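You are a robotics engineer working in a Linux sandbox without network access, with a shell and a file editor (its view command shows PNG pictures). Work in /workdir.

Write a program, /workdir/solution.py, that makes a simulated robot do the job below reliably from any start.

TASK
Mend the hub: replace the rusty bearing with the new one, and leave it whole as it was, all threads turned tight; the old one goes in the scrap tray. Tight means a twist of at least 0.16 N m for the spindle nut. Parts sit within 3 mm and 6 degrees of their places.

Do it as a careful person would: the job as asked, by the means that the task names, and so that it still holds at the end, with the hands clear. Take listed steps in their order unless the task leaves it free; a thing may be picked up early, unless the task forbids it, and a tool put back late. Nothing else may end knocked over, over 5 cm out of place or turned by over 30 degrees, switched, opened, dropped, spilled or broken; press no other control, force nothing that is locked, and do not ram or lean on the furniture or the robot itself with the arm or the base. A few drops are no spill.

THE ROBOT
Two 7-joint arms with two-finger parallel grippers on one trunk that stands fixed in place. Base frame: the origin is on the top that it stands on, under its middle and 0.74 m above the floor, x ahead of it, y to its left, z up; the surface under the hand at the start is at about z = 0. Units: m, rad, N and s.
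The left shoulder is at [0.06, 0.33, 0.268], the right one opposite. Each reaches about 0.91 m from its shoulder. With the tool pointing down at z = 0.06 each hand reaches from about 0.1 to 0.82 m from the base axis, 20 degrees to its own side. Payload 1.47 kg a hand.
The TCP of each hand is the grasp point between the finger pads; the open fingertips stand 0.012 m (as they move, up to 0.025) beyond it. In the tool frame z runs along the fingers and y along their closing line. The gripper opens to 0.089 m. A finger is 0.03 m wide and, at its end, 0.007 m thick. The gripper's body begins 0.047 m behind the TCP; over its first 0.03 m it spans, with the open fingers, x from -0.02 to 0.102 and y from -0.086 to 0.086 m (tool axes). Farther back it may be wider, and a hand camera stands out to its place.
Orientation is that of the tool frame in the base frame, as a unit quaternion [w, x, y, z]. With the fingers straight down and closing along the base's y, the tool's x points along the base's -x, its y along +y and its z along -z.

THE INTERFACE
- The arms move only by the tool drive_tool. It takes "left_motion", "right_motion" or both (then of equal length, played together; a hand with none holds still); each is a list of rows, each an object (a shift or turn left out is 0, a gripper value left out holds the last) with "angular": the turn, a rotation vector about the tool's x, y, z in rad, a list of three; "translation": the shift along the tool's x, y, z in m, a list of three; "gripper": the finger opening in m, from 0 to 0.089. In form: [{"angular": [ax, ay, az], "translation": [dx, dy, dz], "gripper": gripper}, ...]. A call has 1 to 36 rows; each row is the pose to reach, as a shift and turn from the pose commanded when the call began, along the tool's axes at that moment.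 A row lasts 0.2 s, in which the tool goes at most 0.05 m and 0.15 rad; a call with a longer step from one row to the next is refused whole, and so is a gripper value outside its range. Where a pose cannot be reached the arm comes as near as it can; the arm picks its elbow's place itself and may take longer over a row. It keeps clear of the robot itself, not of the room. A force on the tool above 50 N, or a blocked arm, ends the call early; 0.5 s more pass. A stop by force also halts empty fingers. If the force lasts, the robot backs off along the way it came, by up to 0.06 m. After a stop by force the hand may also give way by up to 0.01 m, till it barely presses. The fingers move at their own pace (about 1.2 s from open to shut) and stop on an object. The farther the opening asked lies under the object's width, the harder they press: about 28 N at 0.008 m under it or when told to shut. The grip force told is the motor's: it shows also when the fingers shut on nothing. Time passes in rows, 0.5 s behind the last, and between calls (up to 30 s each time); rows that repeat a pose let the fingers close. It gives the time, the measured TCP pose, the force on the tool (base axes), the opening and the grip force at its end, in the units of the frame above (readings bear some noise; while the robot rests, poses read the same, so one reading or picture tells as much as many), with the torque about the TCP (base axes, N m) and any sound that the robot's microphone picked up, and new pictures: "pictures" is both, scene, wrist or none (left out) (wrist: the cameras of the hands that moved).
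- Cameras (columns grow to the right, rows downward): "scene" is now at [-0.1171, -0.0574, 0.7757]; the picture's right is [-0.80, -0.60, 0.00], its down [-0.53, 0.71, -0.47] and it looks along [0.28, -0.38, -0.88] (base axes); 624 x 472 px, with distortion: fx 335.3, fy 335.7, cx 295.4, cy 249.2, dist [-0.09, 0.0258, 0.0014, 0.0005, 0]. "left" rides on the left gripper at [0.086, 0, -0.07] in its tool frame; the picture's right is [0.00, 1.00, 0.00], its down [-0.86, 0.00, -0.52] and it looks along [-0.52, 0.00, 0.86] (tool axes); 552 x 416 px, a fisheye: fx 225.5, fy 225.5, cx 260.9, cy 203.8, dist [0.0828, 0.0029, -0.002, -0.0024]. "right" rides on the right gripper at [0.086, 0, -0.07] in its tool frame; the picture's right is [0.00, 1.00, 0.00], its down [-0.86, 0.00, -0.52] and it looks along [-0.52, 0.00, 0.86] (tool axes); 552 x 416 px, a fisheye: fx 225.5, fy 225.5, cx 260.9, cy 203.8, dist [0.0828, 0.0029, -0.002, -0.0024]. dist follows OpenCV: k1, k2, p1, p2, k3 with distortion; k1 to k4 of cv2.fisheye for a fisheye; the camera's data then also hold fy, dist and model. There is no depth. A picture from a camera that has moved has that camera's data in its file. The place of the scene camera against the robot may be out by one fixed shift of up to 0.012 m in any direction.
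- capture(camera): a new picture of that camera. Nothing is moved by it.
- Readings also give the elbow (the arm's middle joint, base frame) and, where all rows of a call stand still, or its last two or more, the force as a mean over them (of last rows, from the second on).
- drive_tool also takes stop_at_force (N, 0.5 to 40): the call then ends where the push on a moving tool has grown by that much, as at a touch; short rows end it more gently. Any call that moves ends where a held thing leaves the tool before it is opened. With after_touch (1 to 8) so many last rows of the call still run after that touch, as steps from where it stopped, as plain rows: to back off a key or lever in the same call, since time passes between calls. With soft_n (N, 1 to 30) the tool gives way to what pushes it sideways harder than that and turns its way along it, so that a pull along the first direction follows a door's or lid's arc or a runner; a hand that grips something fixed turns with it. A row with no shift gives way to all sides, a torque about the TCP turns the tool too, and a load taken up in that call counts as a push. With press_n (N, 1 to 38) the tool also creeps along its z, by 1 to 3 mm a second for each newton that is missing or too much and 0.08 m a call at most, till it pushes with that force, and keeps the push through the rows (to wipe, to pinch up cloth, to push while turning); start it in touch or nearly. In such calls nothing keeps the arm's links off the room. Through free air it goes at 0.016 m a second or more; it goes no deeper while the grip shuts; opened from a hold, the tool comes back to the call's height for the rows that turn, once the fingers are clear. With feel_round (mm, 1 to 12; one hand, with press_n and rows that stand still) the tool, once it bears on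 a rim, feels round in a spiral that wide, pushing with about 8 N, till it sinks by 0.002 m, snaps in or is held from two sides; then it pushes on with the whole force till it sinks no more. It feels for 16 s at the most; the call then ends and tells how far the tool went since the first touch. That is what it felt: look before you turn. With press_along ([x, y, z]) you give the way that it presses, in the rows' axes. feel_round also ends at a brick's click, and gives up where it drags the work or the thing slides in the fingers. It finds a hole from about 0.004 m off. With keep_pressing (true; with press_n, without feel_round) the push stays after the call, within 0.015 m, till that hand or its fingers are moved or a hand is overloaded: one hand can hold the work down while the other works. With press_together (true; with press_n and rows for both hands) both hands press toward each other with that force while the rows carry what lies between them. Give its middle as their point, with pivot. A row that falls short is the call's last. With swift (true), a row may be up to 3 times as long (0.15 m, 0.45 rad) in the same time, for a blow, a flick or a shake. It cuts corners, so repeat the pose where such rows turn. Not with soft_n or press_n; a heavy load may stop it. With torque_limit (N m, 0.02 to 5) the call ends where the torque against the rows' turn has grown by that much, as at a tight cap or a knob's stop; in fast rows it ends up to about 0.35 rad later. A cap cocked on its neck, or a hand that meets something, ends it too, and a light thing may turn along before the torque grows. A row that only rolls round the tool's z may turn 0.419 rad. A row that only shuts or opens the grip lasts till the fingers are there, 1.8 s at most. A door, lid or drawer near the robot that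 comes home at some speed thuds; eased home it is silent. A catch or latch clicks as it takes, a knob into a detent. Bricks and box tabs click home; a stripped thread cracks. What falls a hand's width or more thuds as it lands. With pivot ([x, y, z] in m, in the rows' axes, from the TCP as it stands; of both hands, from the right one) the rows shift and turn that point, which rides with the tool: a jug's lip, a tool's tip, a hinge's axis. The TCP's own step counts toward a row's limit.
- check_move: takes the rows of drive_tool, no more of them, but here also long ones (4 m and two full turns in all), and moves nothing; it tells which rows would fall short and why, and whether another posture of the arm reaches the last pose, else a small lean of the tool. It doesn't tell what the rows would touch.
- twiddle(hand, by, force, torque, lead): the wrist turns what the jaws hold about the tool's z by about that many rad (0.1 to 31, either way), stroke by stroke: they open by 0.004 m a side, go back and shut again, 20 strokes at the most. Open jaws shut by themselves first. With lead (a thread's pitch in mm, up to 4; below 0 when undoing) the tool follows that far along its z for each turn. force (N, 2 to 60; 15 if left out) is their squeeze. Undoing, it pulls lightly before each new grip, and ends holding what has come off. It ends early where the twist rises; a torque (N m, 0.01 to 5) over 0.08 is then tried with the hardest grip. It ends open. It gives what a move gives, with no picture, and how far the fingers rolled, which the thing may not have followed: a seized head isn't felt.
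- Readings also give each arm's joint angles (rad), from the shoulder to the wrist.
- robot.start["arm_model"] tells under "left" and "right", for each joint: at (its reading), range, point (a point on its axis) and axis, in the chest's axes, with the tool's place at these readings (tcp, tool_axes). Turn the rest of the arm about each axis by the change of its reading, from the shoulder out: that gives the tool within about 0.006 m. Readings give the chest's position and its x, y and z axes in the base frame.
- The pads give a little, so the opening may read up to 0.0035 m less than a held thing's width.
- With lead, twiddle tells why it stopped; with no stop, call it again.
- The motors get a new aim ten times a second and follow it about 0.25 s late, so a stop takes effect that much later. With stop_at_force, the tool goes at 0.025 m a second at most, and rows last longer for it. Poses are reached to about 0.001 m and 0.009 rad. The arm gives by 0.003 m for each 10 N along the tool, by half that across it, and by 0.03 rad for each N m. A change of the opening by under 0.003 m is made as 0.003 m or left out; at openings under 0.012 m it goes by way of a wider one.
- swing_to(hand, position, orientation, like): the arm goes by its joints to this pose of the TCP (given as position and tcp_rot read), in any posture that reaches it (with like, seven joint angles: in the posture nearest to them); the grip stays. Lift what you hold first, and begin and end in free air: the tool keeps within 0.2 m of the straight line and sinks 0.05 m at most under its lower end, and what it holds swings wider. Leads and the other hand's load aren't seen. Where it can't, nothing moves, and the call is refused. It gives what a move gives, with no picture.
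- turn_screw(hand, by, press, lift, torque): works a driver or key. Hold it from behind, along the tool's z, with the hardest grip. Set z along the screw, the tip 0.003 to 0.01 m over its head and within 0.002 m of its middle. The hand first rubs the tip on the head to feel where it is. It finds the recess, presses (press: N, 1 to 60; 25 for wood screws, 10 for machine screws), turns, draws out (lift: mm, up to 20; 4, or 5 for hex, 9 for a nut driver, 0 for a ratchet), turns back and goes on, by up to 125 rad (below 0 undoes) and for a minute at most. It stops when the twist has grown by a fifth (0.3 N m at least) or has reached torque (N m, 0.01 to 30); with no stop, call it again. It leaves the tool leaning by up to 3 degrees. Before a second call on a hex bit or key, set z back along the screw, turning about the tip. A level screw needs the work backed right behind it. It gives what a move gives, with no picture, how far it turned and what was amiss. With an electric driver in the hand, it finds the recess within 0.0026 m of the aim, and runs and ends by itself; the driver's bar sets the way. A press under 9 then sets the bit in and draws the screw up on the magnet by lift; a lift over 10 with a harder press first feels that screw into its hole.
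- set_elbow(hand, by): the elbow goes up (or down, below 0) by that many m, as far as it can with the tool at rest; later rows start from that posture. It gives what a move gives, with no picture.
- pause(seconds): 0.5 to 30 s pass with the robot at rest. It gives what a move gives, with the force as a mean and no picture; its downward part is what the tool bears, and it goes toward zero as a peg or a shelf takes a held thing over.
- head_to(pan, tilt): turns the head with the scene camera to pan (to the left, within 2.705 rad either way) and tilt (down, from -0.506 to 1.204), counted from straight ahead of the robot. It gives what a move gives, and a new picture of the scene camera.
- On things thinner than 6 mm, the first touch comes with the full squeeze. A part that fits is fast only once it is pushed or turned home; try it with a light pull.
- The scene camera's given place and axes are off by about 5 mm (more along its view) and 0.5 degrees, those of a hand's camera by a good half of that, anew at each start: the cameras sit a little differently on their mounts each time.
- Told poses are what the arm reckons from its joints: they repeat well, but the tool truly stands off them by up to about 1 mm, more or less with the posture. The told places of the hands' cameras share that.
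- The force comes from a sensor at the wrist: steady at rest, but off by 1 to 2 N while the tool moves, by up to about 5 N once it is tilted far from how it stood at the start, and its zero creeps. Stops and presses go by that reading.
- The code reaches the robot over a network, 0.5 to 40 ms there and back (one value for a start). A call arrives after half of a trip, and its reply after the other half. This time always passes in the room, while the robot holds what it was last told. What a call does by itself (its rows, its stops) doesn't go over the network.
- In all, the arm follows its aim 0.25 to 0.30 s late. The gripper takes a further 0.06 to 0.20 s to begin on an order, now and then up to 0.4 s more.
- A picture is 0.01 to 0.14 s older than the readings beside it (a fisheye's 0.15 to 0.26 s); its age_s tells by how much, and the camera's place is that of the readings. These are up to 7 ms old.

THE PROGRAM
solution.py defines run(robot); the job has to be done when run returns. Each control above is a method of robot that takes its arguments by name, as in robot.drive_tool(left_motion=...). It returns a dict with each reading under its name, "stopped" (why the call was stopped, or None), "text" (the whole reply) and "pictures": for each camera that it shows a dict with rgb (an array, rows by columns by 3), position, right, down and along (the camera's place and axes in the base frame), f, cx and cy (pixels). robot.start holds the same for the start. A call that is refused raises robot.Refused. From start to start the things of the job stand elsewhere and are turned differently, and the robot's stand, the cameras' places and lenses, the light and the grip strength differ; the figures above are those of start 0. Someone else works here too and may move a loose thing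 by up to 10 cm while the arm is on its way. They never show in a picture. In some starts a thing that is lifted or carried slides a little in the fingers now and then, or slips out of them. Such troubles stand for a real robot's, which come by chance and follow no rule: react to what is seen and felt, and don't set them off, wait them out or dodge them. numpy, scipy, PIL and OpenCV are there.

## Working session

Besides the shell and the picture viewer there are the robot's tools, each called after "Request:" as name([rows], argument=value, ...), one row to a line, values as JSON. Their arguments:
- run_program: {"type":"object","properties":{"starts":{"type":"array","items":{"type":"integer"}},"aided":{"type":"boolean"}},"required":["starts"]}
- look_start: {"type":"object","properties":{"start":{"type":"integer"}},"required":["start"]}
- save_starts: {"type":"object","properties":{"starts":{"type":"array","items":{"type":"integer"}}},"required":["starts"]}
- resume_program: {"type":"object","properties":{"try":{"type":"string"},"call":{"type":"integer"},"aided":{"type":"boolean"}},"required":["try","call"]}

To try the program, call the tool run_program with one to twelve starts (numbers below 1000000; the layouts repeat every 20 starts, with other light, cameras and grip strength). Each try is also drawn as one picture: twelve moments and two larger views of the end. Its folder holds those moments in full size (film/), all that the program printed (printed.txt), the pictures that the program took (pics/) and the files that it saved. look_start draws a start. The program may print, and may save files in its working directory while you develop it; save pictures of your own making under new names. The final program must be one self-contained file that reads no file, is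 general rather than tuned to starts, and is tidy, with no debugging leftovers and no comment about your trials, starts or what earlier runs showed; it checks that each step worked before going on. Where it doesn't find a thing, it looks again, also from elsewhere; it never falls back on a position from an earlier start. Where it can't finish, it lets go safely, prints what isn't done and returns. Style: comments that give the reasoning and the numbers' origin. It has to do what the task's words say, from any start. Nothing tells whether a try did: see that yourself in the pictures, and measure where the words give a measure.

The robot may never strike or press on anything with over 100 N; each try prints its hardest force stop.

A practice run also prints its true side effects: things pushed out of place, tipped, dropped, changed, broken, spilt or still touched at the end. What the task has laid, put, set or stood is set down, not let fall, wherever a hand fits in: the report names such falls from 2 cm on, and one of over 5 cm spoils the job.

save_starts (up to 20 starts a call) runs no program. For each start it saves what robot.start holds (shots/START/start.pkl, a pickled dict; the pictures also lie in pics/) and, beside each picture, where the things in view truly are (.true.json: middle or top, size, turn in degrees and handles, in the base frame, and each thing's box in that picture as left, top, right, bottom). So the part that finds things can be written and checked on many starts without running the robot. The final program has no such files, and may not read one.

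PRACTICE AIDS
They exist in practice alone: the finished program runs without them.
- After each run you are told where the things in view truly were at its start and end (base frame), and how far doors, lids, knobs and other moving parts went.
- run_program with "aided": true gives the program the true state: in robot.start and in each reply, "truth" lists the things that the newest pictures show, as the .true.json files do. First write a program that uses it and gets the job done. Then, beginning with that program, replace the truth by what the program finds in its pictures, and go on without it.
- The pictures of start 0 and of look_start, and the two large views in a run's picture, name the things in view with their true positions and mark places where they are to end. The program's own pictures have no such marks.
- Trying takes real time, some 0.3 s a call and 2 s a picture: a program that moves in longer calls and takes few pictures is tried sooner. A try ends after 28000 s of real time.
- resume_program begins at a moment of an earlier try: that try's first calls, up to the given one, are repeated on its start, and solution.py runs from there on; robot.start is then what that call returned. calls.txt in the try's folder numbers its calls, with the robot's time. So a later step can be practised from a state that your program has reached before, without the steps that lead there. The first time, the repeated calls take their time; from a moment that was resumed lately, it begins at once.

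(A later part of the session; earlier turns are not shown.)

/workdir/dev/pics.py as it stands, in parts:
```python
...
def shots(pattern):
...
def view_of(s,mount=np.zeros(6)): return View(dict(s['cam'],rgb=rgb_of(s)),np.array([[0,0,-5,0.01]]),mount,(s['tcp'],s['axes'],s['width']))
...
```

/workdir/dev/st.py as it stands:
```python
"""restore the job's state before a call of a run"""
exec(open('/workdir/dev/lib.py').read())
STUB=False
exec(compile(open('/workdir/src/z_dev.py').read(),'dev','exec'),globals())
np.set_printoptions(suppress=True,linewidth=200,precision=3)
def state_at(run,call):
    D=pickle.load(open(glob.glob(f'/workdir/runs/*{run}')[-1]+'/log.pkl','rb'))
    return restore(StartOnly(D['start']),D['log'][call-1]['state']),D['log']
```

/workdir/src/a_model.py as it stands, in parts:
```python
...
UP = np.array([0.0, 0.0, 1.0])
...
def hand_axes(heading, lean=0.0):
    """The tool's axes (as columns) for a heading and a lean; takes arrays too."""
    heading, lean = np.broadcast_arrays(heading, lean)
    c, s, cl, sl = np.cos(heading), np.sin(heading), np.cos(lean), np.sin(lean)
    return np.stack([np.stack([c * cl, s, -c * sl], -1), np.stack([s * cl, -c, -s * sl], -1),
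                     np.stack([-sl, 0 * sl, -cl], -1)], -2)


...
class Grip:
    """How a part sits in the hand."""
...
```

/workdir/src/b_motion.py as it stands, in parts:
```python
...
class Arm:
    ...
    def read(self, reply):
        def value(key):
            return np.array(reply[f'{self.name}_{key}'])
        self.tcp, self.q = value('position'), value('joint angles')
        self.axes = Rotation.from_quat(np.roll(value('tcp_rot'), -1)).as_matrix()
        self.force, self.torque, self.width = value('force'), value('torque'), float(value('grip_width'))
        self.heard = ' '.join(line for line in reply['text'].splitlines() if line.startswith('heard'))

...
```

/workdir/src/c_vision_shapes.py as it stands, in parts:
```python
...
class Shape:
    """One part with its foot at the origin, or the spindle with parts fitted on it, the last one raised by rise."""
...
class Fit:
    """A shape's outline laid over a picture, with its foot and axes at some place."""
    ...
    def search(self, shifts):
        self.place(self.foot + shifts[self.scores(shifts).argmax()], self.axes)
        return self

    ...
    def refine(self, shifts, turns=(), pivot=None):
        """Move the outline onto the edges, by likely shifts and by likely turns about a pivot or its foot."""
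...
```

```bash
cd /workdir && sed -n 350,680p src/e_job.py
```

```text
    def threaded(self, arm, grip):
        """Whether a part in that grip is round the spindle."""
        foot = arm.tcp + arm.axes @ grip.foot
        return norm(foot[:2] - self.bench.hub) < 0.01 and foot[2] < SPINDLE_TOP - 0.002

    def take_off(self, part):
        """Take the top part off the spindle, and hold it above."""
        arm, bench = self.worker, self.bench
        grip = {RUSTY: RUSTY_GRIP, NEW: replace(RUSTY_GRIP, part=NEW), WASHER: WASHER_GRIP}.get(part, grip_on(part))
        clear = max(self.clearing(part), 0.04)
        self.over_spindle(grip, clear)
        # Before any mishap it is known to be seated. Every third try goes by that too, in case the pictures mislead.
        rise = (self.check_top(part) or 0.0) * bool(self.tries % 3)
        if part is OUTER:
            rise = max(0.0, rise - 0.012)   # a deeper hold is a firmer one
        heading = self.over_spindle(grip, clear)
        if part is NUT:
            heading += wrap(bench.spin[NUT] - heading + self.sweep / 2, np.pi / 3) - self.sweep / 2
        pose = grip.pose(bench.hub, part.seat, heading)
        arm.line(lifted(pose, clear), hold=1)
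        zero = arm.force
        if arm.touch(pose, rise, step=0.005, force=4):
            raise Trouble(f'the fingers met something beside the {part.name}')
        arm.close(grip)
        if part is NUT:
            pose = self.unscrew(pose, rise)
            bench.hub = pose[:2]    # as felt, which is surer than as seen
            self.eyes.calibrate(arm, bench.hub, 0.0002)
        self.draw_off(pose, zero)
        bench.fitted.remove(part)
        self.eyes.check_grip(arm)

    def draw_off(self, pose, zero):
        """Lift the held part clear of the spindle, pulling harder where it clings."""
        arm, grip, part = self.worker, self.worker.grip, self.worker.grip.part
        weight, regrips = 6.5 if part is BODY else 1.0, 3 * (part is OUTER)
        for rise, step in (0.012, 0.0015), (self.clearing(part), 0.004):
            while arm.tcp[2] < pose[2] + rise - 0.002 and arm.touch(pose, rise, step, force=weight + 4):
                start = arm.tcp[2]
                for pull in arm.strain(pose, -1, zero):
                    if pull > FORCE_LIMIT:
                        arm.ease(pose)
                        arm.release()
                        raise Trouble(f'the {part.name} is stuck')
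                    if pull < weight + 2 and arm.tcp[2] > start + 0.003:
                        break
                    # So short a hold creeps from about 17 N on: take hold again before it is lost.
                    if regrips and pull > 17 and arm.tcp[2] > pose[2] + 0.004:
                        arm.ease(pose)
                        arm.release()
                        arm.line(pose, step=0.004, hold=1)
                        arm.close(grip)
                        regrips -= 1
                        break

    def stroke(self, pose, angle, **options):
        """Turn the held nut from a pose, following its thread. Gives the pose reached and whether the twist stopped it."""
        end = pose + [0, 0, PITCH * angle / (2 * np.pi), angle, 0]
        stopped = self.worker.line(end, hold=1, **options)
        if stopped:
            end = pose + (end - pose) * wrap(self.worker.pose[3] - pose[3]) / angle
        return end, stopped

    def regrip(self, pose, turn):
        """Let go of the nut, turn the hand back and grip again. The side force that the nut had put on the
        hand points to the spindle's axis, so the hand also moves that way, by two thirds of what it gave."""
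        arm, grip, held = self.worker, self.worker.grip, self.worker.force
        arm.release()
        pose = pose + [*np.clip(0.0001 * (held - arm.force)[:2], -0.0007, 0.0007), 0, turn, 0]
        arm.line(pose, hold=1)
        arm.close(grip)
        return pose

    def unscrew(self, pose, rise):
        """Undo the nut, held at a rise over its seat's pose, till a light pull lifts it. Gives that pose, as turned."""
        arm, seat_z, pose = self.worker, pose[2], lifted(pose, rise)
        for _ in np.arange(0, 7 * 2 * np.pi, self.sweep):
            pose, blocked = self.stroke(pose, self.sweep, torque_limit=1.0)
            if blocked:
                arm.release()
                raise Trouble('the nut does not turn')
            # The thread is about four turns long, so pulling is of no use before the third.
            if pose[2] - seat_z > 2.9 * PITCH:
                height = arm.tcp[2]
                arm.line(np.r_[pose[:2], height + 0.004, pose[3:]], hold=2)
                if arm.tcp[2] > height + 0.002:
                    return np.r_[pose[:2], seat_z, pose[3:]]
                arm.line(pose)
            pose = self.regrip(pose, -self.sweep)
        arm.release()
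        raise Trouble('the nut does not come off')

    def put_on(self):
        """Fit the part that the worker holds."""
        arm, bench, part = self.worker, self.bench, self.worker.grip.part
        rise = self.clearing(part)
        heading = self.over_spindle(arm.grip, rise + 0.012)     # it may have slid down in the fingers
        if part is NUT:
            heading += self.sweep / 2
        for shift in RETRIES:
            self.eyes.check_grip(arm)
            if part is NUT:
                self.gauge_nut(heading)
            pose = arm.grip.pose(bench.hub + turned(shift, heading), part.seat, heading)
            arm.line(lifted(pose, rise), hold=1)
            zero = arm.force
            if self.slide_on(pose, zero):
                break
            arm.ease(pose)
            self.draw_off(pose, zero)
        else:
            raise Trouble(f'the {part.name} does not go onto the spindle')
        if part is NUT:
            self.screw_on(np.r_[pose[:2], arm.tcp[2] - 0.001, pose[3:]], pose[2])
        arm.release()
        bench.fitted.append(part)
        bench.spin[part] = arm.pose[3]
        arm.line(np.r_[arm.tcp[:2], pose[2] + max(rise, 0.04), arm.pose[3:]], step=0.015)

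    def gauge_nut(self, heading):
        """The nut sinks only 4 mm before its thread takes, which is too little to tell by the pictures' height.
        So feel where its foot is, on the spindle's end with the bore to one side."""
        arm = self.worker
        pose = arm.grip.pose(self.bench.hub + 0.006 * unit(heading), SPINDLE_TOP, heading)
        arm.line(lifted(pose, HOVER), hold=1)
        if arm.touch(pose, -0.006):
            arm.grip = arm.grip.slid(arm.tcp[2] - pose[2])
        arm.line(np.r_[pose[:2], arm.tcp[2] + HOVER, pose[3:]])

    def slide_on(self, pose, zero):
        """Lower the held part as far as it goes in the fingers. True if that is far enough."""
        arm, part = self.worker, self.worker.grip.part
        rest, shifts = RESTS.get(part, 0.0025), 0
        while arm.touch(pose, -0.012):
            above, load = arm.tcp[2] - pose[2], arm.force - zero
            if above < rest and (above < 0.0025 or norm(load[:2]) < 1.2):
                return True
            if norm(load[:2]) >= 1.2 and shifts < 5:
                # The spindle, or the chamfer at its end, pushes the part toward its axis.
                pose[:2], shifts = pose[:2] + 0.0005 * load[:2] / norm(load[:2]), shifts + 1
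                continue
            if above < rest:
                return True
            if part in (NUT, RETAINER, CAP) or part.seat + above > SPINDLE_TOP - 0.002:
                return False
            if part is OUTER and part.seat + above < OUTER.seat + OUTER.height:
                return self.push_in(pose, zero)
            stalls = 0
            while stalls < 5:
                before = arm.tcp[2]
                arm.wring(pose, 5.0, 0.12 if arm.grip.lean else 0.2, spiral=0.0005 * stalls)
                if arm.tcp[2] - pose[2] < 0.0008 or (arm.tcp[2] < before - 0.001 and abs(arm.force[2] - zero[2]) < 1):
                    break
                stalls = stalls + 1 if arm.tcp[2] > before - 0.0004 else 0
            else:
                return arm.tcp[2] - pose[2] < max(rest, 0.006)      # it may have slid in the fingers
        raise Trouble(f'the {part.name} finds no seat')

    def push_in(self, pose, zero):
        """Push the outer bearing, a sliding fit, as far in as the grip bears. The fingertips do the rest."""
        arm = self.worker
        for push in arm.strain(pose, 1, zero):
            left = arm.tcp[2] - pose[2]
            if left < 0.001 or push > 22:
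                arm.ease(pose)
                return left < 0.015

    def screw_on(self, pose, seat_z):
        """Run the held nut down its thread and tighten it."""
        arm = self.worker
        zero = arm.torque[2]
        for _ in np.arange(0, 8 * 2 * np.pi, self.sweep):
            # Slow rows, as the stop comes late and the seat is stiff (1.5 N m / rad).
            end, seated = self.stroke(pose, -self.sweep, turn=0.085, torque_limit=0.12)
            pose = np.r_[end[:2], max(end[2], seat_z), end[3:]]
            if seated or arm.torque[2] - zero > 0.12:
                for _ in range(25):
                    if arm.torque[2] - zero > TWIST:
                        return
                    pose = pose - [0, 0, 0, 0.02, 0]
                    arm.line(pose, hold=2)
            back = wrap(self.home - pose[3]) + self.sweep / 2
            pose = self.regrip(pose, back - wrap(back, np.pi / 3))
        raise Trouble('the nut does not get tight')

    def press_home(self, part):
        """Press a fitted part down with the ends of the fingers."""
        arm = self.worker
        opening, height = PRESSES[part]
        pose = np.array([*self.bench.hub, part.seat + height + tip_reach(opening), arm.pose[3], 0])
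        clear, slack = max(0.012, SPINDLE_TOP + 0.006 - part.seat - height), 0.004 * (part is BODY)
        arm.line(lifted(pose, clear + 0.015))
        arm.jaws(opening + slack)
        arm.line(lifted(pose, clear), hold=1)
        zero, home = arm.force, False
        if there := arm.touch(pose, -0.004):
            if slack:
                arm.line(np.r_[pose[:2], arm.tcp[2] + 0.001, pose[3:]], hold=1)
                arm.jaws(opening - 0.012)
            for push in arm.strain(pose, 1, zero):
                # A snap fit that takes the whole force in silence, and is down, was home already.
                firm = push > (FORCE_LIMIT if part in (CAP, RETAINER) else 24)
                home = 'snap' in arm.heard or firm and arm.tcp[2] - pose[2] < 0.0012
                if home or push > FORCE_LIMIT:
                    break
            arm.ease(pose)
        left = arm.tcp[2] - pose[2]
        if slack:
            arm.jaws(opening + 0.012)
        arm.line(lifted(pose, clear + 0.015), step=0.015)
        if not there:
            raise Lost(part, 'is not on the spindle')
        if not home or abs(left) > 0.003:
            raise Trouble(f'the {part.name} is not home')

    # ----- the steps -----

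    def prepare(self):
        self.eyes.survey()
        self.choose_worker()
        self.use(self.worker)
        self.eyes.locate_hub(self.worker, self.home)
        self.studs = self.bench.spin[BODY]
        self.keep_room()

    def strip(self, part):
        if part in self.bench.fitted:
            self.take_off(part)
        elif not self.worker.grip:
            self.fetch(self.worker, grip_on(part))      # it was dropped, and may be in the way
        self.park(self.worker)

    def refit(self, part):
        if part not in self.bench.fitted:
            self.fetch(self.worker, NEW_GRIP if part is NEW else grip_on(part))
            self.put_on()
        # It is on the spindle after a mishap. The close fits only need pressing; others are fitted anew unless seated.
        elif part in (NUT, RETAINER, CAP) or (self.check_top(part) or 0.0) > (0.02 if part in PRESSES else 0.0):
            self.take_off(part)
            self.put_on()
        self.kept, self.lanes = {}, self.lanes[:0]      # the bearings are exchanged
        if part in PRESSES:
            self.press_home(part)
        elif (self.check_top(part) or 0.0) > 0.005:
            raise Trouble(f'the {part.name} sits too high')

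    def steps(self):
        yield 'find the hub, the new bearing and the tray', self.prepare, ()
        for part in STACK:
            yield f'take off the {part.name}', self.strip, (part,)
        yield 'put the rusty bearing in the tray', self.scrap, ()
        for part in NEW, *reversed(STACK):
            yield f'fit the {part.name}', self.refit, (part,)

    # ----- mishaps -----

    def attempt(self, step, arguments):
        self.bench.daring = 0.0
        for self.tries in range(TRIES):
            try:
                if self.tries:
                    self.recover()
                return step(*arguments)
            except (Trouble, self.eyes.robot.Refused) as trouble:
                self.note(trouble)
                if self.tries == TRIES - 1:
                    raise
                print(f'Trying again: {trouble}.')

    def note(self, trouble):
        if isinstance(trouble, Cramped):
            self.bench.daring = min(self.bench.daring + 0.3, DARING)
        if isinstance(trouble, Lost):
            arm, part, self.shunned = self.active, trouble.part, []
            if isinstance(trouble, Dropped) and self.threaded(arm, trouble.grip):
                self.bench.place(part, None)
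            else:
                self.lost = part
                if part not in self.bench.loose:
                    self.bench.place(part, arm.tcp[:2])
                    self.bench.tipped[part] = 0.0

    def back_off(self):
        """Get the hand up out of wherever it is. A part that is still on the spindle stays there."""
        arm, bench = self.active, self.bench
        if arm.grip and self.threaded(arm, arm.grip):
            bench.place(arm.grip.part, None)
            arm.release()
        elif arm.grip and arm.grip.part in bench.fitted:
            bench.fitted.remove(arm.grip.part)
        pose = pose_of(*arm.aim)
        arm.line(lifted(pose, max(0, (HUB_LOOK if self.at_hub(arm) else 0.11) - pose[2])), step=0.01)

    def recover(self):
        """Back off, and find what was lost: on the spindle or on the bench."""
        if self.active:
            self.back_off()
        if self.lost:
            self.find(self.lost)
            self.lost = None

    def withdraw(self):
        """Set down whatever is still held, and take the hand away."""
        arm = self.active
        for move in self.back_off, lambda: arm.grip and self.park(arm), self.let_go, self.back_off, arm.rest:
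            try:
                move()
            except (Trouble, arm.robot.Refused) as trouble:
                print(f'While withdrawing: {trouble}.')

    def let_go(self):
        """For want of a free spot, lower a held part onto whatever is under it."""
        arm = self.active
        if arm.grip and arm.touch(arm.pose, -arm.tcp[2], step=0.004):
            arm.release()


def run(robot):
    job = Job(robot)
    steps = list(job.steps())
    for done, (_, step, arguments) in enumerate(steps):
        try:
            job.attempt(step, arguments)
        except (Trouble, robot.Refused) as trouble:
            print(f'Giving up: {trouble}. Not done: ' + '; '.join(name for name, *_ in steps[done:]) + '.')
            break
    else:
        print('The hub is mended.')
    if job.active:
        job.withdraw()
```

```bash
cd /workdir && cat src/z_dev.py | sed -n 1,252p; cat dev/grips.py; ls runs | tail -30
```

```text
# ================= development only =================
import pickle, time, traceback
NAMES = {CAP: 'grease cap', RETAINER: 'blue nut retainer', NUT: 'spindle nut', WASHER: 'thick spindle washer', OUTER: 'small outer bearing',
         BODY: 'alloy hub body', SPACER: 'copper spacer sleeve', RUSTY: 'rusty bearing', NEW: 'new bearing'}
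LOG, TRUTH, STATE = [], {}, {}


def note_truth(reply):
    t = reply.get('truth') or []
    if isinstance(t, dict):
        t = t.get('things', [])
    for thing in t:
        if 'centre' in thing:
            TRUTH[thing['name']] = dict(thing, at=len(LOG))
    return t


def plain(v):
    if isinstance(v, Part):
        return ('PART', v.name)
    if isinstance(v, Arm):
        return ('ARM', v.name)
    if isinstance(v, Grip):
        return ('GRIP', v.part.name, v.lean, tuple(map(float, v.foot)), v.opening, v.tilt)
        return {plain(k): plain(x) for k, x in v.items()}
    if isinstance(v, (list, tuple, set)):
        return type(v)(plain(x) for x in v)
    return v


def unplain(v, job):
    parts = {p.name: p for p in NAMES}
    if isinstance(v, tuple) and v and isinstance(v[0], str):
        if v[0] == 'PART':
            return parts[v[1]]
        if v[0] == 'ARM':
            return job.arms[v[1] == 'right']
        if v[0] == 'GRIP':
            return Grip(parts[v[1]], *v[2:])
        return {unplain(k, job): unplain(x, job) for k, x in v.items()}
    if isinstance(v, (list, tuple, set)):
        return type(v)(unplain(x, job) for x in v)
    return v


def holders(job):
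    return dict(job=job, bench=job.bench, left=job.arms[0], right=job.arms[1], eyes=job.eyes)


def snapshot(job):
    skip = ('robot', 'bench', 'arms', 'eyes', 'chain', 'other', 'sightings')
    return {n: {k: plain(v) for k, v in vars(o).items() if k not in skip} for n, o in holders(job).items()}


def restore(robot, state):
    job = STATE['job'] = Job(robot)
    for n, o in holders(job).items():
        for k, v in state.get(n, {}).items():
            setattr(o, k, unplain(v, job))
    if isinstance(robot, Spy):
        for arm in job.arms:
            was = arm.tcp
            arm.read(robot.start)
            if norm(was - arm.tcp) > 0.0005:
                print('resumed off by', mm(arm.tcp - was))
                arm.aim = arm.tcp, arm.axes
    return job


def show(arm, tag='', zero=None):
    f, t = (arm.force, arm.torque) if zero is None else (arm.force - zero[0], arm.torque - zero[1])
    print(tag, (arm.tcp * 1000).round(1), 'h%.1f l%.1f' % tuple(np.degrees(arm.pose[3:])), 'F', f.round(1), 'T', t.round(2), 'w%.1f' % (arm.width * 1000), arm.heard)


def tell(job, arm, *parts):
    job.eyes.look(arm)
    for p in parts:
        t = TRUTH.get(NAMES[p])
        print('   true', p.name, t and (t['centre'], t['foot_top_z'], t['yaw'], t['tilt'], 'stale' * (t['at'] != len(LOG))))


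class Spy:
    def __init__(self, robot):
        self._r, self.start, self.Refused = robot, robot.start, robot.Refused
        note_truth(robot.start)

    def __getattr__(self, name):
        f = getattr(self._r, name)

        def call(**kw):
            where = [fr.name for fr in traceback.extract_stack()[:-1]]
            where = where[where.index('attempt') + 1:] if 'attempt' in where else where[-4:]
            job = STATE.get('job')
            entry = dict(call=name, where=where, step=STATE.get('step'), cpu=time.process_time(),
                         kw={k: ((len(v), v[-1]) if k.endswith('motion') else v) for k, v in kw.items()})
            if job:
                entry['state'] = snapshot(job)      # as it is before this call
            LOG.append(entry)
            reply = f(**kw)
            entry['reply'] = {k: v for k, v in reply.items() if k != 'pictures'}
            entry['cams'] = {c: {k: v for k, v in p.items() if k != 'rgb'} for c, p in (reply.get('pictures') or {}).items()}
            if entry['cams']:
                note_truth(reply)
            return reply
        return call


def truth_of(part):
    t = TRUTH.get(NAMES[part])
    if t is None:
        raise Trouble(f'no truth for {part.name}')
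    if t['at'] != len(LOG):
        print('stale truth', part.name, len(LOG) - t['at'])
    return t


def mm(v):
    return (np.asarray(v) * 1000).round(1).tolist()


def fresh(name):
    t = TRUTH.get(NAMES.get(name, name))
    return t if t and t['at'] == len(LOG) else None


def watch(name):
    def deco(report):
        original = getattr(Eyes, name)

        def wrapped(self, *a, **k):
            before = getattr(a[0], 'grip', None)
            result = original(self, *a, **k)
            report(self, result, before, *a)
            return result
        setattr(Eyes, name, wrapped)
    return deco


if STUB:
    def locate_hub(self, arm, heading):
        self.study(arm, None, self.bench.hub, HUB_LOOK, heading)
        t = truth_of(BODY)
        self.bench.hub, self.bench.plate = np.array(t['centre'][:2]), np.radians(t['yaw'])
        self.bench.spin[BODY] = np.radians(t['yaw'])

    def look(self, arm):
        self.robot.capture(camera=arm.name)

    def study(self, arm, shape, xy, height, heading):
        self.sightings[arm.name] = []
        for turn in 1.5, -1.5, 0.0:
            poses = np.array([[*xy, height, heading + turn * share, 0] for share in (1, 0.75, 0.5, 0.25)])
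            roomy = arm.rate(poses, 0.0) > 0.002
            if roomy.any():
                arm.travel(poses[[roomy.argmax()]], opening=0.089)
                self.look(arm)
        return xy, None

    def spot(self, view, part, xy, least=0):
        t = truth_of(part)
        if norm(t['centre'][:2] - self.bench.hub) < 0.01:
            return 0.0
        self.bench.loose[part] = np.array(t['centre'][:2])
        self.bench.spin[part] = np.radians(t['yaw'] + 30 * (part is NUT and not t['tilt']))
        self.bench.tipped.pop(part, None)
        if t['tilt']:
            self.bench.tipped[part] = round(np.radians(t['tilt']), 2)
        return 0.6

    def spot_tray(self, view):
        t = TRUTH['scrap tray']
        self.bench.tray = np.r_[t['centre'][:2], np.radians(t['yaw'])]
        return True

    def rise_of(self, arm, part):
        self.look(arm)
        t = truth_of(part)
        self.bench.spin[part] = np.radians(t['yaw'] + 30 * (part is NUT))
        return t['centre'][2] - part.height / 2 - part.seat if norm(t['centre'][:2] - self.bench.hub) < 0.01 else None

    def check_grip(self, arm):
        self.look(arm)

    def review(self, *a, **k):
        pass
    for f in (locate_hub, look, study, spot, spot_tray, rise_of, check_grip, review):
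        setattr(Eyes, f.__name__, f)
else:
    @watch('locate_hub')
    def _(self, result, before, arm, heading):
        if t := fresh(BODY):
            print('hub', arm.name, mm(self.bench.hub - t['centre'][:2]))

    @watch('spot')
    def _(self, result, before, view, part, *a):
        t = fresh(part)
        if result < SURE or self.bench.tipped.get(part) or t and (norm(self.bench.loose[part] - t['centre'][:2]) > 0.002 or t['tilt'] > 2):
            print(' ', len(LOG), 'spot', part.name, round(result, 2), self.bench.tipped.get(part, ''), t and (mm(self.bench.loose[part] - t['centre'][:2]), t['tilt']))

    @watch('rise_of')
    def _(self, result, before, arm, part):
        t = fresh(part)
        true = t and t['centre'][2] - part.height / 2 - part.seat
        if result is None or result > 0.0035 or t and (abs(true) > 0.002 or t['tilt'] > 2):
            print(' ', len(LOG), 'rise', part.name, result and mm(result), t and (mm(true), t['tilt']))

    @watch('check_grip')
    def _(self, result, before, arm):
        part, t = arm.grip.part, fresh(arm.grip.part)
        off = t and (np.array(t['centre']) - [0, 0, part.height / 2] - arm.tcp - arm.axes @ arm.grip.foot) @ hand_axes(arm.pose[3])
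        if before != arm.grip or t and (norm(off) > 0.002 or t['tilt'] > 3):
            print(' ', len(LOG), 'grip', part.name, 'by', mm(np.subtract(arm.grip.foot, before.foot)), round(np.degrees(arm.grip.lean - before.lean)), 'left', t and (mm(off), t['tilt']))

_calibrate = Eyes.calibrate


def calibrate(self, arm, xy, doubt):
    if doubt < 0.001 and not STUB and (t := TRUTH.get(NAMES[BODY])):
        print('felt', mm(xy - t['centre'][:2]))
    return _calibrate(self, arm, xy, doubt) if self.sightings.get(arm.name) else xy


Eyes.calibrate = calibrate
_attempt, _run = Job.attempt, run


def attempt(self, step, arguments):
    STATE['job'], STATE['step'] = self, ' '.join([getattr(step, '__name__', '')] + [a.name for a in arguments])
    return _attempt(self, step, arguments)


Job.attempt = attempt


def run(robot):
    try:
        if 'experiment' in globals():
            spy = Spy(robot)
            experiment(restore(spy, pickle.loads(SAVED)) if SAVED else Job(spy), spy)
        else:
            _run(Spy(robot))
    except Exception:
        print(traceback.format_exc()[-1500:])
    finally:
        last = [e for e in LOG if 'reply' in e]
        print('calls', len(LOG), 'clock', last and last[-1]['reply'].get('clock'), 'cpu %.0f' % time.process_time(), 'step', STATE.get('step'))
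        if not STATE.get('mock'):
            pickle.dump(dict(start={k: v for k, v in robot.start.items() if k != 'pictures'}, log=LOG), open('log.pkl', 'wb'))
exec(open('/workdir/dev/st.py').read())
parts={p.name:p for p in NAMES}; n=0
for d in sorted(glob.glob(f'/workdir/runs/{sys.argv[1]}_start*')):
    L=pickle.load(open(d+'/log.pkl','rb'))['log']; seen=set()
    for i,e in enumerate(L,1):
        if e['call']!='capture' or 'check_grip' not in e['where']: continue
        h=e['kw']['camera']; g=e['state'][h]['grip']; g2=L[i]['state'][h]['grip'] if i<len(L) else g; r=e['reply']; p=parts[g[1]]
        t=r['truth']; t=t.get('things',[]) if isinstance(t,dict) else t; t=[x for x in t if x['name']==NAMES[p]]
        if not t or not g2: continue
        n+=1; t=t[0]; tcp,axes=e['state'][h]['tcp'],e['state'][h]['axes']
        dz=lambda g:(t['centre'][2]-p.height/2-(tcp+axes@g[3])[2])*1000
        if abs(dz(g))>2.5 or t['tilt']%180>3 or g!=g2:
            key=(p,round(dz(g)/2),g!=g2)
            if key in seen: continue
            seen.add(key)
            print(d[-3:],i,'on ' if 'put_on' in e['where'] else 'off',p.name[:8],'true dz %.1f tilt %d'%(dz(g),t['tilt']),'| said dz %.1f tilt %.0f'%(dz(g)-dz(g2),np.degrees(g2[2]-g[2])) if g!=g2 else '| -')
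print(n)
035_start113
035_start114
035_start115
035_start116
035_start117
035_start118
035_start119
035_start121
035_start127
035_start128
035_start131
036_start113
037_start113
038_start113
039_start127
040_start127
041_start127
042_start127
043_start140
043_start142
043_start143
043_start144
043_start145
043_start146
043_start149
043_start150
043_start153
043_start154
043_start155
043_start156
```

```bash
cd /workdir && cat dev/pics.py dev/st.py; python3 dev/grips.py '0[34][0-9]' 2>&1 | tail -60
```

```text
"""All hand pictures of runs with their state and truth."""
exec(open('/workdir/dev/lib.py').read())
STUB=False
exec(compile(open('/workdir/src/z_dev.py').read(),'dev','exec'),globals())
import os
PARTS={n:p for p,n in NAMES.items()}; BYNAME={p.name:p for p in NAMES}
def shots(pattern):
    for d in sorted(glob.glob(f'/workdir/runs/{pattern}')):
        D=pickle.load(open(d+'/log.pkl','rb')); files=sorted(glob.glob(d+'/pics/*.png'),key=lambda f:int(os.path.basename(f).split('_')[0])); files=[f for f in files if not os.path.basename(f).startswith('000')]
        caps=[(i,e) for i,e in enumerate(D['log'],1) if e.get('cams')]
        assert len(caps)==len(files),(d,len(caps),len(files))
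        for (i,e),f in zip(caps,files):
            if e['call']!='capture': continue
            h=e['kw']['camera']; r=e['reply']; st=e['state']
            yield dict(run=d.split('/')[-1],call=i,file=f,hand=h,cam=e['cams'][h],what=e['where'][-3] if e['where'][-2]=='look' else e['where'][-2],where=e['where'],step=e['step'],state=st,start=D['start'],reply=r,
                       tcp=st[h]['tcp'],axes=st[h]['axes'],width=st[h]['width'],
                       truth={PARTS.get(t['name'],t['name']):t for t in r.get('truth',[]) if 'centre' in t},grip=st[h]['grip'])
def rgb_of(s): return cv2.imread(s['file'])[...,::-1]
def view_of(s,mount=np.zeros(6)): return View(dict(s['cam'],rgb=rgb_of(s)),np.array([[0,0,-5,0.01]]),mount,(s['tcp'],s['axes'],s['width']))
def fitted_of(s): return [BYNAME[k[1]] for k in s['state']['bench']['fitted']]
def crop(view,centre,size=300,half=100,fits=(),text=''):
    u=view.camera.pixels(np.array(centre))[0]; k=size/2/half
    M=np.array([[k,0,size/2-u[0]*k],[0,k,size/2-u[1]*k]]); im=cv2.warpAffine(np.clip(view.rgb[...,::-1]*1.25,0,255).astype('u1'),M,(size,size),flags=cv2.INTER_CUBIC)
    for f in fits:
        for p in view.camera.pixels(f.foot+f.points)[0]*k+M[:,2]:
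            x,y=int(round(p[0])),int(round(p[1]))
            if 0<=x<size and 0<=y<size: im[y,x]=(255,0,255); im[y-1,x]=im[y,x-1]=(255,0,255)
    cv2.putText(im,text,(2,12),0,0.42,(0,255,255),1); return im
if __name__=='__main__':
    for s in shots(sys.argv[1]): print(s['call'],s['file'][-13:],s['where'][-3:],s['step'],end=' | ')
"""restore the job's state before a call of a run"""
exec(open('/workdir/dev/lib.py').read())
STUB=False
exec(compile(open('/workdir/src/z_dev.py').read(),'dev','exec'),globals())
np.set_printoptions(suppress=True,linewidth=200,precision=3)
def state_at(run,call):
    D=pickle.load(open(glob.glob(f'/workdir/runs/*{run}')[-1]+'/log.pkl','rb'))
    return restore(StartOnly(D['start']),D['log'][call-1]['state']),D['log']
100 33 off grease c true dz -25.2 tilt 1 | -
100 177 off outer be true dz -5.1 tilt 10 | said dz -2.4 tilt -10
100 280 on  new bear true dz 0.5 tilt 1 | said dz -0.5 tilt 6
101 35 off grease c true dz -29.1 tilt 0 | -
102 178 off outer be true dz -5.1 tilt 9 | said dz -3.2 tilt -6
103 178 off outer be true dz -1.3 tilt 4 | -
103 335 on  hub body true dz 1.2 tilt 1 | said dz 1.9 tilt 0
104 234 off outer be true dz -2.8 tilt 2 | said dz -3.4 tilt 0
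104 329 off rusty be true dz 1.6 tilt 10 | said dz 4.1 tilt 0
104 387 on  spacer true dz -2.2 tilt 180 | said dz -1.9 tilt 0
104 405 on  hub body true dz -7.3 tilt 0 | said dz -7.0 tilt 0
104 504 on  spindle  true dz -3.4 tilt 0 | said dz -3.6 tilt 0
105 200 off outer be true dz 4.9 tilt 5 | said dz 4.3 tilt -6
105 262 off rusty be true dz -3.4 tilt 2 | said dz -3.1 tilt 0
107 179 off outer be true dz -1.8 tilt 5 | -
107 407 on  spindle  true dz -0.2 tilt 0 | said dz 2.2 tilt 0
107 413 on  spindle  true dz -2.5 tilt 0 | -
107 478 on  spindle  true dz -3.1 tilt 0 | -
109 177 off outer be true dz -2.2 tilt 8 | said dz -1.2 tilt -7
109 337 on  spacer true dz 0.2 tilt 0 | said dz 2.3 tilt 0
110 176 off outer be true dz -3.4 tilt 3 | -
111 232 off outer be true dz -0.7 tilt 5 | said dz -0.4 tilt -3
112 187 off outer be true dz -1.4 tilt 7 | said dz 0.4 tilt -7
113 34 off grease c true dz -1.6 tilt 1 | said dz -9.0 tilt 7
114 180 off outer be true dz -1.6 tilt 6 | said dz -1.6 tilt -7
115 219 off outer be true dz 2.0 tilt 8 | said dz 2.1 tilt -8
117 184 off outer be true dz -2.5 tilt 5 | said dz -2.3 tilt -5
118 63 off nut reta true dz -2.2 tilt 8 | said dz 0.5 tilt 9
118 277 off outer be true dz 4.6 tilt 1 | said dz 4.8 tilt 0
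118 405 on  new bear true dz 1.4 tilt 0 | said dz 2.4 tilt 14
118 440 on  spacer true dz -0.9 tilt 0 | said dz -3.1 tilt 0
118 546 on  outer be true dz -5.6 tilt 0 | said dz -6.1 tilt 0
119 185 off outer be true dz -1.5 tilt 7 | -
121 336 on  new bear true dz 0.4 tilt 0 | said dz 2.5 tilt 14
121 641 on  nut reta true dz 0.2 tilt 1 | said dz 3.7 tilt 0
121 648 on  nut reta true dz -3.4 tilt 0 | -
121 661 on  nut reta true dz -3.0 tilt 0 | -
121 962 on  nut reta true dz -3.4 tilt 3 | said dz -0.3 tilt 4
127 178 off outer be true dz -2.7 tilt 8 | said dz -0.5 tilt -4
131 180 off outer be true dz -3.1 tilt 1 | -
Traceback (most recent call last):
  File "/workdir/dev/grips.py", line 4, in <module>
    L=pickle.load(open(d+'/log.pkl','rb'))['log']; seen=set()
      ~~~~~~~~~~~^^^^^^^^^^^^^^^^^^^^^^^^^
EOFError: Ran out of input
```

```bash
cd /workdir && cat dev/lib.py | head -30; cat > dev/gripscore.py <<'EOF'
exec(open('/workdir/dev/pics.py').read())
rows=[]
for d in sorted(glob.glob('/workdir/runs/0[34][0-9]_start*')):
    name=d.split('/')[-1]
    if name[:3] not in ('032','035','043'): continue
    try: S=[s for s in shots(name) if 'check_grip' in s['where']]
    except Exception as e: print(name,'skip',e); continue
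    for s in S:
        g=s['grip']; p=BYNAME[g[1]]; t=s['truth'].get(p)
        if not t: continue
        grip=Grip(p,*g[2:]); view=view_of(s,s['state']['eyes']['mounts'][s['hand']])
        foot, axes = s['tcp'] + s['axes'] @ grip.foot, s['axes'] @ hand_axes(0.0, grip.lean).T
        still, slid = (Fit(view, Shape([grip.part]), foot, axes, {grip.part: 0.0}) for _ in range(2))
        still.refine(np.eye(3) * 0.0004)
        slid.search(np.outer(np.arange(0, grip.depth, 0.0005), -UP)).refine(np.eye(3) * 0.0004)
        true=(foot[2]-(t['centre'][2]-p.height/2))*1000; said=(foot[2]-slid.foot[2])*1000
        rows.append((name,s['call'],p.name,true,said,still.score,slid.score,grip.depth*1000,t['tilt']))
        if true>2.5 or (said>3 and slid.score>still.score): print(name,s['call'],p.name[:10],'true %.1f said %.1f still %.2f slid %.2f depth %.0f tilt %d'%rows[-1][3:],flush=True)
print(len(rows)); pickle.dump(rows,open('/tmp/gs.pkl','wb'))
EOF
time python3 dev/gripscore.py
```

```text
import glob,pickle,json,sys
import numpy as np
src=''.join(open(f).read() for f in sorted(glob.glob('/workdir/src/[a-y]_*.py')))
exec(compile(src,'sol','exec'),globals())
def true_things(i):
    th={}
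    for f in glob.glob(f'/workdir/shots/{i}/pics/*.true.json'):
        for t in json.load(open(f))['things']:
            if 'centre' in t: th[t['name']]=t
            elif t['name'] not in th: th[t['name']]=dict(t,centre=t['top'])
    return th
class StartOnly:
    def __init__(s,start): s.start=start
def sweep(i):
    return pickle.load(open(glob.glob(f'/workdir/runs/02[01]_start{i}/sweep.pkl')[0],'rb'))
def arms_of(start,bench=None):
    r=StartOnly(start); b=bench or Bench(); L,R=Arm(r,'left',b),Arm(r,'right',b); L.other,R.other=R,L; return L,R
def tile(ims,cols):
    ims=list(ims)
    while len(ims)%cols: ims.append(ims[0]*0)
    return np.vstack([np.hstack(ims[i:i+cols]) for i in range(0,len(ims),cols)])
def true_bench(i):
    T=true_things(i); b=Bench()
    b.normals,b.edges=pickle.load(open('/workdir/dev/tables.pkl','rb'))[i]
    l=T['trailer hub leaflet']; a=np.radians(l['yaw']+90); b.leaflet=np.r_[np.array(l['centre'][:2])-0.0965*unit(a),a]
    b.fence=b.edges+np.where(b.normals@unit(a)>0.5,0,0.2)
    b.hub=np.array(T['grease cap']['centre'][:2]); b.tray=np.r_[T['scrap tray']['centre'][:2],np.radians(T['scrap tray']['yaw'])]
    b.loose={NEW:np.array(T['new bearing']['centre'][:2])}
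    return b
def set_q(A,q):Traceback (most recent call last):
  File "/workdir/dev/gripscore.py", line 1, in <module>
    exec(open('/workdir/dev/pics.py').read())
    ~~~~^^^^^^^^^^^^^^^^^^^^^^^^^^^^^^^^^^^^^
  File "<string>", line 30, in <module>
IndexError: list index out of range

real	0m0.393s
user	0m0.540s
sys	0m0.056s
```

```bash
cd /workdir && sed -i "1s|.*|exec(open('/workdir/dev/pics.py').read().split('if __name__')[0])|" dev/gripscore.py && time python3 dev/gripscore.py
```

```text
032_start100 33 grease cap true 25.2 said 23.5 still 0.20 slid 0.45 depth 48 tilt 1
032_start100 177 outer bear true 5.1 said 1.6 still 0.33 slid 0.36 depth 8 tilt 10
032_start101 35 grease cap true 29.1 said 29.0 still 0.15 slid 0.54 depth 48 tilt 0
032_start102 178 outer bear true 5.1 said 3.6 still 0.33 slid 0.38 depth 8 tilt 9
032_start104 234 outer bear true 2.8 said 2.9 still 0.33 slid 0.42 depth 8 tilt 2
032_start104 405 hub body true 7.3 said 7.1 still 0.33 slid 0.59 depth 26 tilt 0
032_start104 504 spindle nu true 3.4 said 3.5 still 0.19 slid 0.56 depth 11 tilt 0
032_start105 262 rusty bear true 3.4 said 4.4 still 0.15 slid 0.31 depth 27 tilt 2
032_start107 413 spindle nu true 2.5 said 0.1 still 0.55 slid 0.55 depth 13 tilt 0
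032_start107 445 spindle nu true 2.8 said 0.5 still 0.53 slid 0.53 depth 13 tilt 0
032_start107 454 spindle nu true 2.5 said 0.5 still 0.52 slid 0.52 depth 13 tilt 0
032_start107 460 spindle nu true 2.5 said 0.5 still 0.51 slid 0.51 depth 13 tilt 0
032_start107 478 spindle nu true 3.1 said 0.1 still 0.54 slid 0.54 depth 13 tilt 0
032_start107 502 spindle nu true 0.0 said 9.6 still 0.19 slid 0.27 depth 11 tilt 0
032_start107 514 spindle nu true 2.7 said 0.1 still 0.55 slid 0.55 depth 14 tilt 0
032_start107 520 spindle nu true 2.7 said 0.1 still 0.55 slid 0.55 depth 14 tilt 0
032_start107 526 spindle nu true 2.7 said 0.2 still 0.56 slid 0.56 depth 14 tilt 0
032_start107 532 spindle nu true 3.1 said 0.1 still 0.55 slid 0.55 depth 14 tilt 0
032_start107 538 spindle nu true 2.7 said 0.0 still 0.54 slid 0.54 depth 14 tilt 0
032_start107 545 spindle nu true 2.5 said 1.0 still 0.51 slid 0.53 depth 14 tilt 0
032_start107 551 spindle nu true 3.3 said 0.7 still 0.53 slid 0.54 depth 14 tilt 1
032_start107 557 spindle nu true 3.0 said 0.1 still 0.53 slid 0.53 depth 14 tilt 0
032_start107 569 spindle nu true 2.5 said 0.6 still 0.55 slid 0.56 depth 14 tilt 0
032_start107 593 spindle nu true -0.1 said 9.6 still 0.16 slid 0.28 depth 11 tilt 0
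032_start107 599 spindle nu true 2.5 said 0.0 still 0.55 slid 0.55 depth 14 tilt 0
032_start107 605 spindle nu true 2.5 said -0.0 still 0.54 slid 0.54 depth 14 tilt 0
032_start107 614 spindle nu true 2.5 said -0.1 still 0.52 slid 0.52 depth 14 tilt 0
032_start107 620 spindle nu true 3.2 said 0.5 still 0.51 slid 0.51 depth 14 tilt 0
032_start107 632 spindle nu true 2.5 said 0.0 still 0.55 slid 0.55 depth 14 tilt 0
032_start107 641 spindle nu true 3.2 said 0.7 still 0.52 slid 0.53 depth 14 tilt 0
032_start107 647 spindle nu true 3.3 said 0.6 still 0.53 slid 0.54 depth 14 tilt 0
032_start107 653 spindle nu true 2.6 said 0.6 still 0.55 slid 0.55 depth 14 tilt 0
032_start107 665 spindle nu true 3.1 said 0.5 still 0.55 slid 0.56 depth 14 tilt 0
032_start107 689 spindle nu true 0.4 said 10.1 still 0.17 slid 0.27 depth 11 tilt 0
032_start107 695 spindle nu true 2.6 said 0.0 still 0.55 slid 0.55 depth 14 tilt 0
032_start107 708 spindle nu true 2.7 said 0.6 still 0.56 slid 0.57 depth 14 tilt 0
032_start107 720 spindle nu true 3.1 said 0.1 still 0.54 slid 0.54 depth 14 tilt 1
032_start107 726 spindle nu true 2.9 said 0.1 still 0.53 slid 0.53 depth 14 tilt 0
032_start107 741 spindle nu true 3.0 said 0.0 still 0.56 slid 0.56 depth 14 tilt 0
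032_start107 753 spindle nu true 3.3 said 1.0 still 0.53 slid 0.56 depth 14 tilt 0
032_start107 783 spindle nu true -0.2 said 9.6 still 0.16 slid 0.29 depth 11 tilt 0
032_start107 789 spindle nu true 2.9 said 0.1 still 0.52 slid 0.52 depth 14 tilt 0
032_start107 795 spindle nu true 2.7 said 0.6 still 0.54 slid 0.56 depth 14 tilt 0
032_start107 804 spindle nu true 3.4 said 0.6 still 0.50 slid 0.52 depth 14 tilt 1
032_start107 816 spindle nu true 2.7 said 1.0 still 0.52 slid 0.54 depth 14 tilt 0
032_start107 822 spindle nu true 3.2 said 0.6 still 0.52 slid 0.53 depth 14 tilt 1
032_start107 831 spindle nu true 2.7 said 1.1 still 0.50 slid 0.53 depth 14 tilt 0
032_start107 837 spindle nu true 2.8 said 1.1 still 0.51 slid 0.53 depth 14 tilt 0
032_start107 843 spindle nu true 3.4 said 1.0 still 0.53 slid 0.55 depth 14 tilt 0
032_start107 849 spindle nu true 3.1 said 1.2 still 0.56 slid 0.59 depth 14 tilt 0
032_start107 855 spindle nu true 2.8 said 1.1 still 0.56 slid 0.58 depth 14 tilt 1
032_start107 879 spindle nu true -0.1 said 10.1 still 0.17 slid 0.28 depth 11 tilt 0
032_start107 910 spindle nu true 2.7 said 0.6 still 0.60 slid 0.60 depth 14 tilt 0
032_start107 925 spindle nu true 2.6 said 0.1 still 0.54 slid 0.54 depth 14 tilt 1
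032_start107 937 spindle nu true 3.0 said 0.1 still 0.54 slid 0.54 depth 14 tilt 0
032_start107 943 spindle nu true 3.0 said 0.1 still 0.54 slid 0.54 depth 14 tilt 1
032_start107 949 spindle nu true 2.9 said 0.0 still 0.57 slid 0.57 depth 14 tilt 0
032_start107 994 spindle nu true 2.9 said -0.1 still 0.52 slid 0.52 depth 13 tilt 0
032_start107 1000 spindle nu true 2.9 said -0.1 still 0.50 slid 0.50 depth 13 tilt 0
032_start107 1012 spindle nu true 2.9 said -0.1 still 0.53 slid 0.53 depth 13 tilt 1
032_start107 1032 spindle nu true 3.0 said -0.1 still 0.53 slid 0.53 depth 13 tilt 0
032_start107 1044 spindle nu true 3.1 said -0.0 still 0.52 slid 0.52 depth 13 tilt 0
032_start110 176 outer bear true 3.4 said 1.2 still 0.44 slid 0.44 depth 8 tilt 3
035_start117 184 outer bear true 2.5 said 1.6 still 0.40 slid 0.44 depth 8 tilt 5
035_start118 277 outer bear true -4.6 said 4.6 still 0.17 slid 0.20 depth 8 tilt 1
035_start118 440 spacer true 0.9 said 3.4 still 0.43 slid 0.58 depth 17 tilt 0
035_start118 546 outer bear true 5.6 said 7.4 still 0.19 slid 0.44 depth 9 tilt 0
035_start121 35 grease cap true -0.2 said 3.4 still 0.26 slid 0.29 depth 48 tilt 0
035_start121 182 spindle nu true -0.1 said 10.6 still 0.24 slid 0.26 depth 11 tilt 0
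035_start121 427 outer bear true 0.0 said 5.5 still 0.24 slid 0.25 depth 9 tilt 1
035_start121 641 nut retain true -0.2 said 9.6 still 0.20 slid 0.23 depth 12 tilt 1
035_start121 648 nut retain true 3.4 said 0.5 still 0.53 slid 0.54 depth 16 tilt 0
035_start121 654 nut retain true 3.1 said 0.4 still 0.53 slid 0.54 depth 16 tilt 0
035_start121 661 nut retain true 3.0 said 0.0 still 0.55 slid 0.55 depth 16 tilt 0
035_start121 667 nut retain true 2.9 said 0.1 still 0.53 slid 0.53 depth 16 tilt 0
035_start121 673 nut retain true 2.9 said 0.4 still 0.54 slid 0.54 depth 16 tilt 0
035_start121 685 nut retain true 3.1 said -0.0 still 0.53 slid 0.53 depth 16 tilt 1
035_start121 699 nut retain true 2.7 said 0.1 still 0.53 slid 0.53 depth 16 tilt 0
035_start121 705 nut retain true 3.0 said 0.5 still 0.52 slid 0.52 depth 16 tilt 0
035_start121 711 nut retain true 2.9 said 0.4 still 0.54 slid 0.55 depth 16 tilt 0
035_start121 717 nut retain true 2.9 said 0.1 still 0.56 slid 0.56 depth 16 tilt 0
035_start121 748 nut retain true 3.2 said -0.1 still 0.53 slid 0.53 depth 16 tilt 0
035_start121 754 nut retain true 3.2 said 0.4 still 0.51 slid 0.52 depth 16 tilt 1
035_start121 761 nut retain true 3.5 said -0.1 still 0.52 slid 0.52 depth 16 tilt 0
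035_start121 767 nut retain true 3.2 said -0.0 still 0.55 slid 0.55 depth 16 tilt 1
035_start121 773 nut retain true 3.0 said 0.0 still 0.53 slid 0.53 depth 16 tilt 1
035_start121 779 nut retain true 3.9 said -0.1 still 0.52 slid 0.52 depth 16 tilt 2
035_start121 786 nut retain true 4.0 said -0.2 still 0.51 slid 0.51 depth 16 tilt 1
035_start121 792 nut retain true 3.7 said -0.0 still 0.54 slid 0.54 depth 16 tilt 1
035_start121 798 nut retain true 3.2 said -0.0 still 0.51 slid 0.51 depth 16 tilt 1
035_start121 804 nut retain true 3.3 said -0.1 still 0.55 slid 0.55 depth 16 tilt 1
035_start121 810 nut retain true 3.7 said -0.1 still 0.51 slid 0.51 depth 16 tilt 1
035_start121 835 nut retain true 0.0 said 9.0 still 0.22 slid 0.27 depth 12 tilt 0
035_start121 841 nut retain true 2.5 said -0.1 still 0.57 slid 0.57 depth 15 tilt 0
035_start121 854 nut retain true 2.6 said -0.1 still 0.57 slid 0.57 depth 15 tilt 0
035_start121 860 nut retain true 3.0 said -0.1 still 0.57 slid 0.57 depth 15 tilt 0
035_start121 866 nut retain true 2.6 said 0.1 still 0.58 slid 0.58 depth 15 tilt 1
035_start121 873 nut retain true 3.0 said -0.0 still 0.56 slid 0.56 depth 15 tilt 0
035_start121 879 nut retain true 3.2 said 0.0 still 0.55 slid 0.55 depth 15 tilt 1
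035_start121 885 nut retain true 2.6 said -0.0 still 0.58 slid 0.58 depth 15 tilt 0
035_start121 891 nut retain true 2.7 said 0.0 still 0.58 slid 0.58 depth 15 tilt 0
035_start121 897 nut retain true 2.6 said 0.0 still 0.58 slid 0.58 depth 15 tilt 1
035_start121 903 nut retain true 2.7 said 0.1 still 0.58 slid 0.58 depth 15 tilt 1
035_start121 931 nut retain true -1.0 said 8.5 still 0.21 slid 0.28 depth 12 tilt 0
035_start121 937 nut retain true 3.3 said 0.9 still 0.55 slid 0.56 depth 16 tilt 0
035_start121 943 nut retain true 2.8 said 0.8 still 0.57 slid 0.57 depth 16 tilt 2
035_start121 950 nut retain true 3.0 said 0.4 still 0.56 slid 0.56 depth 16 tilt 0
035_start121 956 nut retain true 3.2 said 0.5 still 0.56 slid 0.57 depth 16 tilt 0
035_start121 962 nut retain true 3.4 said 0.7 still 0.50 slid 0.50 depth 16 tilt 3
035_start121 971 nut retain true 2.5 said 0.1 still 0.58 slid 0.58 depth 17 tilt 1
035_start121 977 nut retain true 2.9 said 0.1 still 0.60 slid 0.60 depth 17 tilt 1
035_start121 983 nut retain true 2.8 said -0.0 still 0.58 slid 0.58 depth 17 tilt 1
035_start121 989 nut retain true 3.0 said 0.4 still 0.55 slid 0.56 depth 17 tilt 1
035_start121 995 nut retain true 2.8 said 0.5 still 0.56 slid 0.57 depth 17 tilt 1
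035_start121 1001 nut retain true 2.9 said 0.1 still 0.57 slid 0.57 depth 17 tilt 1
035_start127 178 outer bear true 2.7 said 1.6 still 0.34 slid 0.35 depth 8 tilt 8
035_start131 180 outer bear true 3.1 said 2.6 still 0.36 slid 0.46 depth 8 tilt 1
043_start143 176 outer bear true 2.4 said 4.0 still 0.26 slid 0.35 depth 8 tilt 9
043_start143 346 hub body true 3.2 said 2.9 still 0.45 slid 0.54 depth 26 tilt 0
043_start146 552 spindle nu true 7.7 said 6.5 still 0.17 slid 0.55 depth 11 tilt 0
043_start150 338 hub body true 4.3 said 1.8 still 0.46 slid 0.51 depth 26 tilt 1
043_start153 755 grease cap true -0.5 said 4.2 still 0.29 slid 0.49 depth 48 tilt 2
043_start154 175 outer bear true 1.5 said 3.1 still 0.30 slid 0.33 depth 8 tilt 9
043_start154 601 grease cap true -0.1 said 45.1 still 0.26 slid 0.31 depth 48 tilt 0
043_start156 275 rusty bear true 2.7 said 1.9 still 0.28 slid 0.41 depth 27 tilt 2
714
real	0m48.474s
user	0m46.761s
sys	0m0.817s
```

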